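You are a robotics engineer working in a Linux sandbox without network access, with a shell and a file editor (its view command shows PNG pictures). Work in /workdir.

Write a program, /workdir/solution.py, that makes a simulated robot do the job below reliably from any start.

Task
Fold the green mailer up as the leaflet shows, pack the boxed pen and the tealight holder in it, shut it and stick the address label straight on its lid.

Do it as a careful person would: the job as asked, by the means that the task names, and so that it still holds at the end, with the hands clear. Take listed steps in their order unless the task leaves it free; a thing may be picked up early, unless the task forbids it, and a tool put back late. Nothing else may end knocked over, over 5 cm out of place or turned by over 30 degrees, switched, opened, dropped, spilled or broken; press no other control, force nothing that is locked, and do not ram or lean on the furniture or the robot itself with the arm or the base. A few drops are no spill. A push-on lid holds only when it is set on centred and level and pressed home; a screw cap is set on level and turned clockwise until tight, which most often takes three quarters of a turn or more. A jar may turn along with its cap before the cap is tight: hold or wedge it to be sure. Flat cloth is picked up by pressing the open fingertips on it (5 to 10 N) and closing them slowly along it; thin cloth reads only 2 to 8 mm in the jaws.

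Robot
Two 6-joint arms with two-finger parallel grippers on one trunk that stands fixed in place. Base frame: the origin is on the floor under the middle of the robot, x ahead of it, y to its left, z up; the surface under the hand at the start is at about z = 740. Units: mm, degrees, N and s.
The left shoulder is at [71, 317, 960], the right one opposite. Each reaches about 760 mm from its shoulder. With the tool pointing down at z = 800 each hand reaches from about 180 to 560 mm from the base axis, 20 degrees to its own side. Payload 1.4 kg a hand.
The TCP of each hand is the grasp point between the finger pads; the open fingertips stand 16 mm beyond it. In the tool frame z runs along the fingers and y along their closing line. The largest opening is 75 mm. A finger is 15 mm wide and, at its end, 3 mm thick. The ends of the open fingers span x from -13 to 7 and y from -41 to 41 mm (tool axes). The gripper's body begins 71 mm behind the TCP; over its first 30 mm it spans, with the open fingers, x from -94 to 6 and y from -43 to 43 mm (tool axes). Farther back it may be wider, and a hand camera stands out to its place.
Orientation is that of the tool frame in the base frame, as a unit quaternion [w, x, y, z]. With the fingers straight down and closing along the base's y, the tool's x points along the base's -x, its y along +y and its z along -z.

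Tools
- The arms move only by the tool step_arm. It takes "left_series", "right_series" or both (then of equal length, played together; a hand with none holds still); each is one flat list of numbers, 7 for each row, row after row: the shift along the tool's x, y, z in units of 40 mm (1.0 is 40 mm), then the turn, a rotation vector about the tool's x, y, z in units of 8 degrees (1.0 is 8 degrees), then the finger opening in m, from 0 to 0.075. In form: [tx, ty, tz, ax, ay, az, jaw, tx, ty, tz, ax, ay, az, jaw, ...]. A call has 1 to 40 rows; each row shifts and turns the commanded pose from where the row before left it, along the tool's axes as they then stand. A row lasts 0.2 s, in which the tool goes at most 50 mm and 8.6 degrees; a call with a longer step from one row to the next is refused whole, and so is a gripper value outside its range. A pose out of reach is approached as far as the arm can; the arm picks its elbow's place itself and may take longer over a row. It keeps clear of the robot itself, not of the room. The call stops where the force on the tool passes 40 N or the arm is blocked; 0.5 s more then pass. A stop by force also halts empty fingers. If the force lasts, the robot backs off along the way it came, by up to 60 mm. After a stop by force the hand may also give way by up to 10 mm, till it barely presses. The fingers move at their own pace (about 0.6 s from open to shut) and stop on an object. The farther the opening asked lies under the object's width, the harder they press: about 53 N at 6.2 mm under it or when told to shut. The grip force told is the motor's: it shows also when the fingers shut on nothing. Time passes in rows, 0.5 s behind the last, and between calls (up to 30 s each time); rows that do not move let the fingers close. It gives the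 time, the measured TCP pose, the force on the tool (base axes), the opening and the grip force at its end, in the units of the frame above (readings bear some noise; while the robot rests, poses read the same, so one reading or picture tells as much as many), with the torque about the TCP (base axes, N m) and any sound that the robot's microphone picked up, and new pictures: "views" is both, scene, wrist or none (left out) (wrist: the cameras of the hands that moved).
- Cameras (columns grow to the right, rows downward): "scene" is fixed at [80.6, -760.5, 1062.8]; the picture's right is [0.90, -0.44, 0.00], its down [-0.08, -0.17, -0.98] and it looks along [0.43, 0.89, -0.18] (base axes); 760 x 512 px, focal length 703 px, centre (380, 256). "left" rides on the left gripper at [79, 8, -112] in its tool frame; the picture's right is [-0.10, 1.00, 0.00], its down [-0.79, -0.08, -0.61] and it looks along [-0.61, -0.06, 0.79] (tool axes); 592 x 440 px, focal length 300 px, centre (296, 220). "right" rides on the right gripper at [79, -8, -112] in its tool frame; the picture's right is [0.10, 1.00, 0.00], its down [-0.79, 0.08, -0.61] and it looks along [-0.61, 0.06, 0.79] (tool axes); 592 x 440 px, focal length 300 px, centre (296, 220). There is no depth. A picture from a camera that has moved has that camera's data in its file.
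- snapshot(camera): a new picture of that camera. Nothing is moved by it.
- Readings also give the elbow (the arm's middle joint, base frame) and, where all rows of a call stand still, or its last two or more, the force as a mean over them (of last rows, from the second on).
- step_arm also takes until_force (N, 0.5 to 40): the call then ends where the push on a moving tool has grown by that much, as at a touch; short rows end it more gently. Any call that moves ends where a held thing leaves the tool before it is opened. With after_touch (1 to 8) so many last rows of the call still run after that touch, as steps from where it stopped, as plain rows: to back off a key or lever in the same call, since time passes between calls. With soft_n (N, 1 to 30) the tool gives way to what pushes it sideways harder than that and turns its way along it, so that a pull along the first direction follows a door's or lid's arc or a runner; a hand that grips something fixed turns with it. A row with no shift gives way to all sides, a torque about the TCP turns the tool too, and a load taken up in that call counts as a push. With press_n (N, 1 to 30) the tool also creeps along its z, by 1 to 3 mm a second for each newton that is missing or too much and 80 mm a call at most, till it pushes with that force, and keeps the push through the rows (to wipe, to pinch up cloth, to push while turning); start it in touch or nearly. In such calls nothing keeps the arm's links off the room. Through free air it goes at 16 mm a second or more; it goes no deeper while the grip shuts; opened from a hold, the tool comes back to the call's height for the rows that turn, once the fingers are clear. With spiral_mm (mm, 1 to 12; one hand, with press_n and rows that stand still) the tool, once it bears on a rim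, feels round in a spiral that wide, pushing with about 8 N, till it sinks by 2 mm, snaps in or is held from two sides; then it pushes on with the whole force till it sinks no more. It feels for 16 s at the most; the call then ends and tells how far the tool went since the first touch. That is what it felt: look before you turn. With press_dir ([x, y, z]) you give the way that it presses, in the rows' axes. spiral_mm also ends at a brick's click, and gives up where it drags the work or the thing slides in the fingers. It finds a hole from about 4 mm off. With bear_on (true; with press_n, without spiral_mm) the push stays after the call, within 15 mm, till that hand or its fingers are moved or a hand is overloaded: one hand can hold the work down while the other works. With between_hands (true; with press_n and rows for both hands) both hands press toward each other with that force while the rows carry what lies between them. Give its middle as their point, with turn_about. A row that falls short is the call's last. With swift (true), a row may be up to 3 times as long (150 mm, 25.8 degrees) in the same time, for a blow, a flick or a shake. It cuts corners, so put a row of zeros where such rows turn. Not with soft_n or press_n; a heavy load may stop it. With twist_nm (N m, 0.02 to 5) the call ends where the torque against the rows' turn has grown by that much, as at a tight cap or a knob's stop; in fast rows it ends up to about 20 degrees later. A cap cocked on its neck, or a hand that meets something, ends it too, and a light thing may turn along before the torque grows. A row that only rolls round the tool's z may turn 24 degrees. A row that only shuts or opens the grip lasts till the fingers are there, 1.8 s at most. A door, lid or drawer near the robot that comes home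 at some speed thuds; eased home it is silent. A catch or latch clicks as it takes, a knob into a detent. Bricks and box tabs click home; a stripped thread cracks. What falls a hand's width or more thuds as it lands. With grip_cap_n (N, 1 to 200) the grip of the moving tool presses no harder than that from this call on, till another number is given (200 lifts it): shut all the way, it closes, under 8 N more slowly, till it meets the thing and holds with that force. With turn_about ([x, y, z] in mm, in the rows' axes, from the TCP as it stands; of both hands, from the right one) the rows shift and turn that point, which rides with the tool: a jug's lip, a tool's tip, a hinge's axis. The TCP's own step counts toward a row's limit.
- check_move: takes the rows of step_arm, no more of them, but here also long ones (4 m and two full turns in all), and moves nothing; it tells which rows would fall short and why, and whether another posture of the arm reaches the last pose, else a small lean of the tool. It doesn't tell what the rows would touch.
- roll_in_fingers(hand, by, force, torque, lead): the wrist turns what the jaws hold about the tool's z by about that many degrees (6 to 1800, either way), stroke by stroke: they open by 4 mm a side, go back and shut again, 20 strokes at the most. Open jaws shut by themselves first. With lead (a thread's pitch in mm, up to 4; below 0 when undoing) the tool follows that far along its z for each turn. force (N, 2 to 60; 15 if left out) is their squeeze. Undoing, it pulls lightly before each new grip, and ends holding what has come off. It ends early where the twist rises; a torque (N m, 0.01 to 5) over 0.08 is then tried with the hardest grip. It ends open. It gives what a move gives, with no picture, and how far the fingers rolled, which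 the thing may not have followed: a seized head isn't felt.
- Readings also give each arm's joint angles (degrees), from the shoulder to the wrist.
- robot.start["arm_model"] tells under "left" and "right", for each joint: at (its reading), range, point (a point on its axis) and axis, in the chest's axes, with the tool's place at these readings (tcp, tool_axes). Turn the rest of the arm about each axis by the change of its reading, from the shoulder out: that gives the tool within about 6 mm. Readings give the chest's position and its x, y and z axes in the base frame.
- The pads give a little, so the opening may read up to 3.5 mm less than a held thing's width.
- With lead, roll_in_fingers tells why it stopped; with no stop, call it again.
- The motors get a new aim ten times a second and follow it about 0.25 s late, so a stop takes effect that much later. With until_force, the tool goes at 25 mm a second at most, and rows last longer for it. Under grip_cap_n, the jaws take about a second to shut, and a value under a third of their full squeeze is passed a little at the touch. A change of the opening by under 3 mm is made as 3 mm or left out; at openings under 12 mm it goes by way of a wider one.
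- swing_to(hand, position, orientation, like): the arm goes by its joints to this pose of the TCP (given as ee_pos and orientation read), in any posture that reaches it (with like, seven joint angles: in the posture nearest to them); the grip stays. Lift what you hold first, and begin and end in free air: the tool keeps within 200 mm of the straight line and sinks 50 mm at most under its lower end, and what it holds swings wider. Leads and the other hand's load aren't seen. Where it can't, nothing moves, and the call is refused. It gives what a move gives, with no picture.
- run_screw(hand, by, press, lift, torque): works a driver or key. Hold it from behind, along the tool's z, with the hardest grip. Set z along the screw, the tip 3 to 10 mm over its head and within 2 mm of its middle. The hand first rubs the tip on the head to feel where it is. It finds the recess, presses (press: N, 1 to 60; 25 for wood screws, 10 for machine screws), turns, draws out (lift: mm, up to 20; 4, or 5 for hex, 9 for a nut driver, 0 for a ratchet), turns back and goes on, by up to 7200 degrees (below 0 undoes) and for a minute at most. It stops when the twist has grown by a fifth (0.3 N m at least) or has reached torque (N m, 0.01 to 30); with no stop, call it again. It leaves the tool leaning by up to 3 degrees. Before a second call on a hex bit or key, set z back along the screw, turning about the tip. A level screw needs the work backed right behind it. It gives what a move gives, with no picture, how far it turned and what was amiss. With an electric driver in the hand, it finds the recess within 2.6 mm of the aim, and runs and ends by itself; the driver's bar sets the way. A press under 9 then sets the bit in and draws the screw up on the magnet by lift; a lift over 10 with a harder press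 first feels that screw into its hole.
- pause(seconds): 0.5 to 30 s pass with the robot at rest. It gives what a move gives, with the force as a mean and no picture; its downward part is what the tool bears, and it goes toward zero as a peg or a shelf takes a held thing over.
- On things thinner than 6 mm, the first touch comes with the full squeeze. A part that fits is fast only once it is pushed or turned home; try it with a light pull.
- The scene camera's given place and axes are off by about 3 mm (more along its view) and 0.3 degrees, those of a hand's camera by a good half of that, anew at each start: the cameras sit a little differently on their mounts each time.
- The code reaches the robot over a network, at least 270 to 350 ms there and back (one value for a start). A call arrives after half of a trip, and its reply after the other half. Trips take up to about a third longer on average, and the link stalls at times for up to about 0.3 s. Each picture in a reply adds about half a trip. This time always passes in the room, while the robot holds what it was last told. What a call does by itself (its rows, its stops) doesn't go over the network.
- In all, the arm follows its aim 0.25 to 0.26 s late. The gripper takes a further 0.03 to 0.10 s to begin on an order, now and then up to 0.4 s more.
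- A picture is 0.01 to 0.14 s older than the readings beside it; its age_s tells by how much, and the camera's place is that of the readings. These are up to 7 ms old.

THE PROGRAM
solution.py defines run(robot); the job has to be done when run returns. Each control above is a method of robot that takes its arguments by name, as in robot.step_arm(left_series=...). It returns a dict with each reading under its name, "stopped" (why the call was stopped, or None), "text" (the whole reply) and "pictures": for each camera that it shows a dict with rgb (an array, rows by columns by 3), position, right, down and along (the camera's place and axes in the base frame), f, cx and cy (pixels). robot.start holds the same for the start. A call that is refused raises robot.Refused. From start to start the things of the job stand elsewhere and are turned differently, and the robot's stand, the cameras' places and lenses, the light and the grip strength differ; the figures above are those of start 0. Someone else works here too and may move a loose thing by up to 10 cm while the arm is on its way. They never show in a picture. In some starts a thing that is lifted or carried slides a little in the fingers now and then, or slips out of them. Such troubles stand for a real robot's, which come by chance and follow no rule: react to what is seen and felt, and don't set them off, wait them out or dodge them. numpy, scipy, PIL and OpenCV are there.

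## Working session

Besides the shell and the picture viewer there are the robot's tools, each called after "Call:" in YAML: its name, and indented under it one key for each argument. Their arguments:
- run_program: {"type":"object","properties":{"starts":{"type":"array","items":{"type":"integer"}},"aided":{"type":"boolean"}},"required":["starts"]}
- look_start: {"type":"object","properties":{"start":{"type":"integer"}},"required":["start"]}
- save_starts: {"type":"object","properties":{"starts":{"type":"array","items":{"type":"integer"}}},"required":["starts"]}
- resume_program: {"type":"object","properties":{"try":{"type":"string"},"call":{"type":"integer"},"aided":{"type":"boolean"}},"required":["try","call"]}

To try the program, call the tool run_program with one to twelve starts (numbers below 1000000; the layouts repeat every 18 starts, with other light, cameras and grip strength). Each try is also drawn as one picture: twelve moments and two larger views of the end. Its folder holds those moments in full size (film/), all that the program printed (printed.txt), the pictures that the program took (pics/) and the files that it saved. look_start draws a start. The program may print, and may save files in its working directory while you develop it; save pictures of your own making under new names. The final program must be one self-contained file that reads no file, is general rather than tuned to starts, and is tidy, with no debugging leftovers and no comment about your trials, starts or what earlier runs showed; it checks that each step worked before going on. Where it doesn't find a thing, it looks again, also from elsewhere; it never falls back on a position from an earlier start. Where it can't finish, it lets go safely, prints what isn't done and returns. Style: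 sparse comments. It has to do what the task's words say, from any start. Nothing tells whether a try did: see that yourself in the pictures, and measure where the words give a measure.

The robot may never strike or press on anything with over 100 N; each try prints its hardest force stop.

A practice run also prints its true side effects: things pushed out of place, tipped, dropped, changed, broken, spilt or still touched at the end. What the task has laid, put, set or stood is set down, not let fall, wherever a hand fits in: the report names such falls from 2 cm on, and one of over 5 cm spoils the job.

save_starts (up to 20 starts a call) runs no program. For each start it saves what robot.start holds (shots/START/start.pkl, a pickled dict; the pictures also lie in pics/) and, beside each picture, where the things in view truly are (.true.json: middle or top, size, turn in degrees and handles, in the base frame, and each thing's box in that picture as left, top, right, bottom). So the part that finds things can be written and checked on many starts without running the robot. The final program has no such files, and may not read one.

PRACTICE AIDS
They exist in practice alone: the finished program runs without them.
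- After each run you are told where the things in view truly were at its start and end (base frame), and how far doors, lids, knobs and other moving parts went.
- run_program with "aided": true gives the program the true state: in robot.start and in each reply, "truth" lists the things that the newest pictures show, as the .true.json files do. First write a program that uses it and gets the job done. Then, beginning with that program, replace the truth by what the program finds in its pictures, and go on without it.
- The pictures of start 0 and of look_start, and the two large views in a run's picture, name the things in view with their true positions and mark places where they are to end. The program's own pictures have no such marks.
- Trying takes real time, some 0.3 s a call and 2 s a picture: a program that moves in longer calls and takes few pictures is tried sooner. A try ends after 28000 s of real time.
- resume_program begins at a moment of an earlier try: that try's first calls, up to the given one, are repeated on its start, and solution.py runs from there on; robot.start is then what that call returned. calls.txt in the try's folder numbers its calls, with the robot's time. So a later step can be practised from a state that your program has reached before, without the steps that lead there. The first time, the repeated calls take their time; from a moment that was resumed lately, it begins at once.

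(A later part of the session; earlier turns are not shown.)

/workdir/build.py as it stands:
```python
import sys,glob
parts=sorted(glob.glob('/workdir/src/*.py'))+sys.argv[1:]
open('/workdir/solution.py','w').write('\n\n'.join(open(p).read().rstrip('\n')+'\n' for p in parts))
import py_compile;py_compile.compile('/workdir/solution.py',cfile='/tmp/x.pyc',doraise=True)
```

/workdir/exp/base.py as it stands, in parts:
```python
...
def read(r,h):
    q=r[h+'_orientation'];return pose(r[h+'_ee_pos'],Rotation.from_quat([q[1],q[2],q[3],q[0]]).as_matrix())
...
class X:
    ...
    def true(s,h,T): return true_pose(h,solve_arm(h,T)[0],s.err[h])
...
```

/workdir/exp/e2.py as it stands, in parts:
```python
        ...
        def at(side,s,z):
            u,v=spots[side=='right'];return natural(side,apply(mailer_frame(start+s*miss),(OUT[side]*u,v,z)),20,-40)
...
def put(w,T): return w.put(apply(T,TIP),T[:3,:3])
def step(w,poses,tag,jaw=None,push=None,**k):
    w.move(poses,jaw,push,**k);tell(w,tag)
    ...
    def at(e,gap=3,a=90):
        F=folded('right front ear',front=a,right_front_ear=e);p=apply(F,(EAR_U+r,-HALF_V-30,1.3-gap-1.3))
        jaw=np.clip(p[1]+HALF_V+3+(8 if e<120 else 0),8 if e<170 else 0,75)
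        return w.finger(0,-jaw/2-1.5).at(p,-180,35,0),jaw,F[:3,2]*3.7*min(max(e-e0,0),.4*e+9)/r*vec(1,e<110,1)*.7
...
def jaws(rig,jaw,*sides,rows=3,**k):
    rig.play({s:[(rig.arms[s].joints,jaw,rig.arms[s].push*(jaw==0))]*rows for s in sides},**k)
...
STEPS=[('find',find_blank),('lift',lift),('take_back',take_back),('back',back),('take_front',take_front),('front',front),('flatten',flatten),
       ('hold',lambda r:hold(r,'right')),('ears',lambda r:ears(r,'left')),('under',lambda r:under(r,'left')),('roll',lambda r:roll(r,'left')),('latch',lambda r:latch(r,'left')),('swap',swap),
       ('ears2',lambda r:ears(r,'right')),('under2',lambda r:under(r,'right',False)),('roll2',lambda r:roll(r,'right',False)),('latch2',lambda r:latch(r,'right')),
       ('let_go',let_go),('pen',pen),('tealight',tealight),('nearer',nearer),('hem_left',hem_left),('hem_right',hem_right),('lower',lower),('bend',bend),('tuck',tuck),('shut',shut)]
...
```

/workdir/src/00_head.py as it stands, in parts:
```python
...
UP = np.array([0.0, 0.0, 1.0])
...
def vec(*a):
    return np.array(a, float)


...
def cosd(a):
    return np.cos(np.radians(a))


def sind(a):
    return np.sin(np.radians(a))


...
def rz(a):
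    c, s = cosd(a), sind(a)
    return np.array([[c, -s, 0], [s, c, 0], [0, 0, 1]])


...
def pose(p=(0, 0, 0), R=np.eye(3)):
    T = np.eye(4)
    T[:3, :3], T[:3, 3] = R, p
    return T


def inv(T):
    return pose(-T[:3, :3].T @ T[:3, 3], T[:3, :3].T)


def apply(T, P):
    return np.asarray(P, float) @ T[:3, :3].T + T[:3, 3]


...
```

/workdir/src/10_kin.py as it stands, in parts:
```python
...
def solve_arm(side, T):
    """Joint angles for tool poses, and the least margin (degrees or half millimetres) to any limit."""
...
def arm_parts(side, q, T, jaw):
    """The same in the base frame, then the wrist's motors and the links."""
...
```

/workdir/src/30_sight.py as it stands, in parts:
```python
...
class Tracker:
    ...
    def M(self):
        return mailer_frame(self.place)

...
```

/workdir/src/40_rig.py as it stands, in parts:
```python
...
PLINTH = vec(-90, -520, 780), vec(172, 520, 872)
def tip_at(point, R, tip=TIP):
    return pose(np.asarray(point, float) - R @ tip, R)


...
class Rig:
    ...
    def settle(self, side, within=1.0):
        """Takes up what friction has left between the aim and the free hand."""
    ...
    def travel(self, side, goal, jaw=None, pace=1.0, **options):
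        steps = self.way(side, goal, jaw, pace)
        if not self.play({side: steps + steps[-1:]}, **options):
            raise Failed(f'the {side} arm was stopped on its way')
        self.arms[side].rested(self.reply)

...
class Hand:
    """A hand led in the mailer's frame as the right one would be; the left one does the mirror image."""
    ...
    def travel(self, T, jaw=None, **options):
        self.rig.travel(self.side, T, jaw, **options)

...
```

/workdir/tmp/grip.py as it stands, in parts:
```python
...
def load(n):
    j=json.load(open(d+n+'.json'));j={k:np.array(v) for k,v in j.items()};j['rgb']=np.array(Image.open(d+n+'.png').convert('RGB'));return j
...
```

View /tmp/m.png

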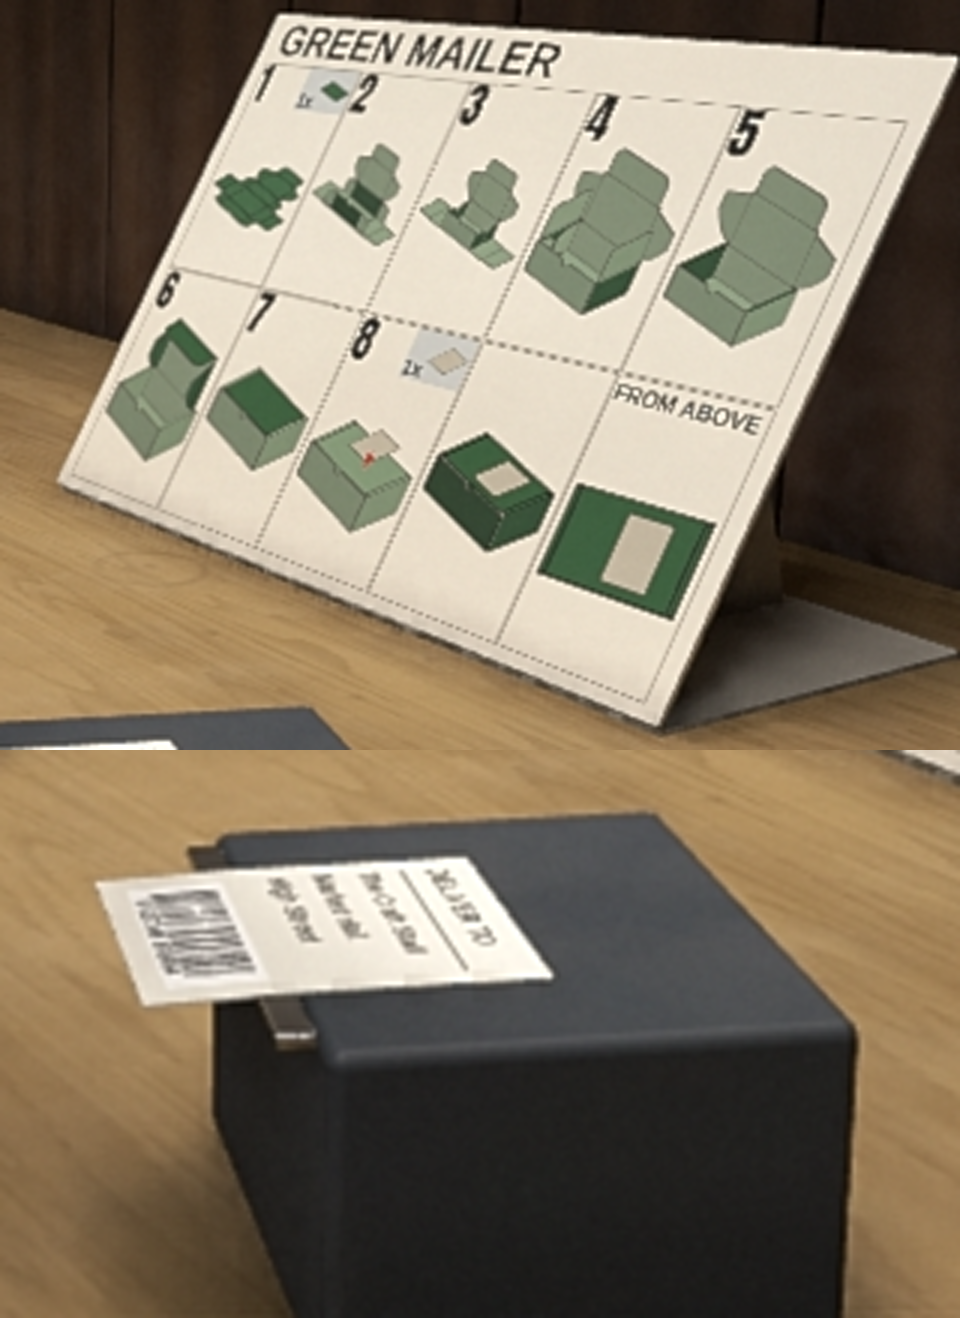

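```bash
cd /workdir && cat > tmp/lab.py <<'E'
exec(open('/workdir/tmp/des.py').read())
import json,glob
def truth(s):
    o={}
    for f in sorted(glob.glob('/workdir/shots/%d/pics/*.true.json'%s)):
        d=json.load(open(f))
        for t in (d if isinstance(d,list) else d['things']): o[t['name']]=t
    return o
def G(az,el,cam):
    z=vec(sind(az)*cosd(el),cosd(az)*cosd(el),-sind(el));x=cam*vec(cosd(az),-sind(az),0)
    return np.c_[x,np.cross(z,x),z]
def boxd(T,half,B): return (np.linalg.norm(np.maximum(np.abs(apply(inv(T),B[:,:3]))-half,0),axis=1)-B[:,3]).min()
if __name__=='__main__':
  for s in range(18):
    t=truth(s);l=t['address label'];M=pose(l['centre'],rz(l['yaw']));f=t.get('label feeder')
    print(s,l['centre'][:2],l['yaw'],apply(inv(M),f['centre']).round() if f else '',end=' | ')
    for el in (15,30,45,60):
        best=[]
        for az in range(-90,91,15):
            for cam in (1,-1):
                R=G(az,el,cam);T=M@tip_at((-22*sind(az),-43+10,0),R);q,m=solve_arm('right',T);m=min(m,solve_arm('right',T@pose((0,0,-30)))[1])
                B=np.vstack(arm_parts('right',q,T,20)[:-1])
                if m>8 and boxd(pose((PLINTH[0]+PLINTH[1])/2),(PLINTH[1]-PLINTH[0])/2,B)>15 and boxd(M@pose((0,45,-38)),vec(60,60,37),B)>2 and (B[:,2]-B[:,3]).min()>750: best.append('%d%s'%(az,'+' if cam>0 else '-'))
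        print('e%d:'%el,','.join(best),end='  ')
    print()
E
python3 tmp/lab.py
```

```text
0 [386.0, -282.0] -76.0 [ -0.  40. -38.] | e15: -45-  e30: -60-,-45-,-30-,-15-,45+,60+  e45: -75-,-60-,-45-,-30-,-15-,0-,30+,45+,60+,75+  e60: -90-,-75-,-60-,-45-,-30-,-15-,0+,0-,15+,15-,30+,30-,45+,60+,75+,90+  
1 [275.0, -364.0] -118.0  | e15:   e30:   e45: 30+,45+,60+,75+  e60: -90-,30+,45+,60+,75+,90+  
2 [456.0, -284.0] -97.0 [  0.  40. -38.] | e15: -60-,-45-,30+,45+  e30: -60-,-45-,-30-,0+,15+,30+,45+,60+  e45: -75-,-60-,-45-,-30+,-30-,-15+,-15-,0+,0-,15+,30+,45+,60+,75+  e60: -90-,-75-,-60-,-45-,-30+,-30-,-15+,-15-,0+,0-,15+,30+,45+,60+,75+,90+  
3 [360.0, -433.0] -111.0  | e15: 45+,60+  e30: 45+,60+  e45: -75-,-60-,-45-,-30-,-15-,15+,30+,45+,60+,75+  e60: -90-,-75-,-60-,-45-,-30-,-15+,-15-,0+,0-,15+,15-,30+,45+,60+,75+,90+  
4 [301.0, -356.0] -84.0  | e15:   e30:   e45: -75-,-60-,-45-,60+,75+  e60: -90-,-75-,-60-,-45-,-30-,45+,60+,75+,90+  
5 [385.0, -324.0] -63.0  | e15: -30-  e30: -45-,-30-,-15-,0-,60+  e45: -60-,-45-,-30-,-15-,0-,15-,45+,60+,75+  e60: -90-,-75-,-60-,-45-,-30-,-15-,0-,15+,15-,30+,30-,45+,45-,60+,75+,90+  
6 [424.0, -467.0] -68.0  | e15: -15-,0-  e30: -30-,-15-,0-,15-,30-,60+  e45: -30-,-15-,0-,15-,30+,30-,45+,45-,60+,60-,75+  e60: -45-,-30-,-15-,0-,15-,30+,30-,45+,45-,60+,60-,75+,90+  
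7 [321.0, -441.0] -96.0  | e15:   e30:   e45: -75-,-60-,-45-,45+,60+,75+  e60: -90-,-75-,-60-,-45-,-30-,-15-,0-,15+,30+,45+,60+,75+,90+  
8 [224.0, -367.0] -96.0  | e15:   e30:   e45:   e60:   
9 [436.0, -338.0] -69.0  | e15: -30-,-15-,60+  e30: -45-,-30-,-15-,0-,45+,60+  e45: -60-,-45-,-30-,-15-,0-,15+,15-,30+,30-,45+,45-,60+,75+  e60: -75-,-60-,-45-,-30-,-15-,0-,15+,15-,30+,30-,45+,45-,60+,75+,90+  
10 [244.0, -358.0] -105.0  | e15:   e30:   e45: 75+  e60: 60+,75+,90+  
11 [280.0, -463.0] -92.0  | e15:   e30:   e45: -60-,60+,75+  e60: -90-,-75-,-60-,60+,75+,90+  
12 [368.0, -435.0] -89.0  | e15:   e30: 60+  e45: -60-,-45-,-30-,-15-,0-,15-,45+,60+,75+  e60: -90-,-75-,-60-,-45-,-30-,-15-,0-,15+,15-,30+,30-,45+,45-,60+,75+,90+  
13 [266.0, -524.0] -70.0  | e15:   e30:   e45: -30-,-15-,0-  e60: -45-,-30-,-15-,0-,90+  
14 [373.0, -443.0] -67.0 [  1.  40. -38.] | e15:   e30: -30-  e45: -45-,-30-,-15-,0-,15-,30-,45-,60+,75+  e60: -60-,-45-,-30-,-15-,0-,15-,30+,30-,45+,45-,60+,60-,75+,90+  
15 [321.0, -381.0] -123.0  | e15:   e30: 60+  e45: -75-,15+,30+,45+,60+,75+  e60: -90-,-75-,-60-,-45-,-30-,-15+,0+,15+,30+,45+,60+,75+,90+  
16 [341.0, -307.0] -94.0 [  0.  40. -38.] | e15:   e30:   e45: -75-,-60-,-45-,-30-,30+,45+,60+,75+  e60: -90-,-75-,-60-,-45-,-30-,-15+,-15-,0+,0-,15+,15-,30+,45+,60+,75+,90+  
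17 [409.0, -340.0] -97.0  | e15: -60-,-45-,45+,60+  e30: -60-,-45-,-30-,30+,45+,60+  e45: -75-,-60-,-45-,-30-,-15-,15+,30+,45+,60+,75+  e60: -90-,-75-,-60-,-45-,-30-,-15+,-15-,0+,0-,15+,15-,30+,45+,60+,75+,90+  
```

```bash
cd /workdir && cat > exp/e5.py <<'E'
def slant(az,el,cam):
    z=vec(sind(az)*cosd(el),cosd(az)*cosd(el),-sind(el));x=cam*vec(cosd(az),-sind(az),0)
    return np.c_[x,np.cross(z,x),z]
def lab(rig):
    t=rig.robot.things['address label'];print('    label',t['centre'],t['yaw'],t['tilt'],t['size'],t.get('foot_top_z'))
def pick_label(rig,az=75,el=50,cam=1):
    t=rig.robot.things['address label'];M=pose(vec(*t['centre'])+np.r_[rig.gauge[:2],0],rz(t['yaw']));R=slant(az,el,cam);w=Hand(rig,'right',M)
    way=vec(sind(az),cosd(az),0);p=vec(-18,-33,0);at=lambda d,z:w.put(p+d*way+z*UP,R)
    w.travel(at(-30,45),jaw=36);step(w,[at(-25,0)],'beside');rig.settle('right');step(w,[at(0,0)],'in',speed=5,views='both');lab(rig)
    step(w,[at(0,0)]*2,'half',jaw=15,views='both');lab(rig)
    jaws(rig,0,'right',views='both');lab(rig)
    step(w,[at(0,12)],'up12',speed=4,views='both');lab(rig)
    step(w,[at(0,35)],'up35',speed=5,views='both');lab(rig)
    step(w,[at(0,90)],'up90',speed=8,views='both');lab(rig)
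STEPS+=[('pick_label',pick_label)]
E
python3 build.py exp/dev.py exp/e2.py exp/e5.py
```

```text
(no output)
```

Call:
resume_program:
  try: "070_start3"
  call: 200
  aided: true

```text
start 3: the program ran to its end; ended at 511 s after 11 calls; force stops 0; side effects: ml label is still touched; picture: runs/071_start3/film.png
truly, at the start (base frame, mm): green mailer middle [384.0, -3.0, 741.0], turned -75.0 degrees; boxed pen middle [456.0, 402.0, 758.0], turned -58.0 degrees; green mailer inside top [387.0, -2.0, 743.0], turned -75.0 degrees; tealight holder middle [388.0, 339.0, 759.0], turned -60.0 degrees; address label middle [360.0, -433.0, 815.0], turned -111.0 degrees; green mailer right front ear middle [326.0, -144.0, 741.0], turned to -0.0 degrees (shut 90.0, open 0.0); green mailer front wall middle [294.0, -27.0, 741.0], turned to 0.0 degrees (shut 90.0, open 0.0); green mailer right outer wall middle [418.0, -131.0, 741.0], turned to -0.0 degrees (shut 90.0, open 0.0); green mailer left inner wall middle [330.0, 198.0, 741.0], turned to 0.0 degrees (shut 90.0, open 0.0); green mailer left wall top middle [339.0, 162.0, 741.0], turned to 0.0 degrees (shut 90.0, open 0.0); green mailer right wall top middle [428.0, -168.0, 741.0], turned to 0.0 degrees (shut 90.0, open 0.0); green mailer left outer wall middle [349.0, 126.0, 741.0], turned to -0.0 degrees (shut 90.0, open 0.0); green mailer right inner wall middle [437.0, -204.0, 741.0], turned to 0.0 degrees (shut 90.0, open 0.0); green mailer left back ear middle [441.0, 138.0, 741.0], turned to 0.0 degrees (shut 90.0, open 0.0); green mailer left front ear middle [263.0, 91.0, 741.0], turned to -0.0 degrees (shut 90.0, open 0.0); green mailer right back ear middle [504.0, -96.0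, 741.0], turned to 0.0 degrees (shut 90.0, open 0.0)
truly, at the end (base frame, mm): green mailer middle [395.0, -3.0, 741.0], turned -87.0 degrees; address label middle [352.0, -423.0, 879.0], turned -131.0 degrees; label feeder middle [397.0, -447.0, 777.0], turned -112.0 degrees; order board middle [413.0, 376.0, 744.0], turned -60.0 degrees; green mailer left wall top middle [391.0, 92.0, 811.0], turned to 78.6 degrees (shut 90.0, open 0.0); green mailer left front ear middle [358.0, 90.0, 775.0], turned to 89.5 degrees (shut 90.0, open 0.0); green mailer left outer wall middle [391.0, 95.0, 776.0], turned to 89.7 degrees (shut 90.0, open 0.0); green mailer right wall top middle [400.0, -98.0, 811.0], turned to 81.4 degrees (shut 90.0, open 0.0); green mailer left inner wall middle [391.0, 88.0, 778.0], turned to 100.7 degrees (shut 90.0, open 0.0); green mailer left lid wing middle [393.0, 78.0, 783.0], turned to 103.2 degrees (shut 90.0, open 0.0); green mailer right outer wall middle [400.0, -102.0, 776.0], turned to 89.7 degrees (shut 90.0, open 0.0); green mailer right inner wall middle [400.0, -95.0, 778.0], turned to 97.9 degrees (shut 90.0, open 0.0); green mailer right lid wing middle [401.0, -89.0, 782.0], turned to 92.2 degrees (shut 90.0, open 0.0); green mailer lid middle [396.0, -3.0, 808.0], turned to 91.5 degrees (shut 90.0, open 0.0); green mailer front wall middle [336.0, -6.0, 776.0], turned to 89.3 degrees (shut 90.0, open 0.0); green mailer tuck flap middle [339.0, -6.0, 775.0], turned to 88.1 degrees (shut 90.0, open 0.0)
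truly, parts that move: green mailer right front ear turns from 90 (shut) to 0 (open) degrees: -0 at the start, -0 to -0 on the way, -0 at the end; green mailer front wall turns from 90 (shut) to 0 (open) degrees: 0 at the start, 0 to 89.5 on the way, 89.3 at the end; green mailer right outer wall turns from 90 (shut) to 0 (open) degrees: -0 at the start, -0 to 89.7 on the way, 89.7 at the end; green mailer left inner wall turns from 90 (shut) to 0 (open) degrees: 0 at the start, 0 to 100.7 on the way, 100.7 at the end; green mailer left wall top turns from 90 (shut) to 0 (open) degrees: 0 at the start, 0 to 78.7 on the way, 78.6 at the end; green mailer right wall top turns from 90 (shut) to 0 (open) degrees: 0 at the start, 0 to 81.4 on the way, 81.4 at the end; green mailer left outer wall turns from 90 (shut) to 0 (open) degrees: -0 at the start, -0 to 89.7 on the way, 89.7 at the end; green mailer right inner wall turns from 90 (shut) to 0 (open) degrees: 0 at the start, 0 to 98 on the way, 97.9 at the end
resume 489.1_[2 off 2.0
202 beside err 1,-1,0 F -1,1,2 gap 36 dM -2,-1,1 Rfe=89 front=89 Ro=89 Li=100 Lt=78 Rt=81 Lo=89 Ri=97 Lbe=89 Lfe=89 Rbe=89 Lw=103 back=90 lid=91 Rw=92 tuck=88
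206 in err 0,2,3 F 0,1,0 gap 36 dM -2,-1,1 
    label [360.0, -433.0, 815.0] -111.0 0 [64.0, 86.0, 0.0] [814.0, 816.0]
207 half err 0,2,2 F -1,2,-1 gap 15 dM -2,-1,1 
    label [360.0, -433.0, 817.0] -111.0 0 [64.0, 86.0, 0.0] [815.0, 818.0]
    label [360.0, -437.0, 826.0] -111.0 0 [64.0, 86.0, 0.0] [815.0, 838.0]
209 up12 err 5,4,5 F -1,-1,0 gap 0 dM -2,-1,1 
    label [360.0, -437.0, 828.0] -111.0 5 [64.0, 86.0, 0.0] [815.0, 841.0]
210 up35 err 3,1,4 F -2,5,-2 gap 0 dM -2,-1,1 
    label [355.0, -435.0, 839.0] -121.0 30 [64.0, 86.0, 0.0] [815.0, 863.0]
211 up90 err 2,0,3 F 0,0,-2 gap 0 dM -2,-1,1 
    label [352.0, -423.0, 879.0] -131.0 55 [64.0, 86.0, 0.0] [841.0, 917.0]
== pick_label done: call 211 t 510
```

```bash
cd /workdir && ls && ls runs/071_start3 runs/071_start3/pics | head -60
```

```text
build.py
crop.py
dry.py
exp
mont.py
pics
runs
sheet.py
shots
solution.py
src
start0
tmp
runs/071_start3:
calls.txt
film
film.png
pics
printed.txt
solution.py

runs/071_start3/pics:
254_scene.json
254_scene.png
260_right.json
260_right.png
260_scene.json
260_scene.png
261_right.json
261_right.png
261_scene.json
261_scene.png
262_right.json
262_right.png
262_scene.json
262_scene.png
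263_right.json
263_right.png
263_scene.json
263_scene.png
264_right.json
264_right.png
264_scene.json
264_scene.png
265_right.json
265_right.png
265_scene.json
265_scene.png
```

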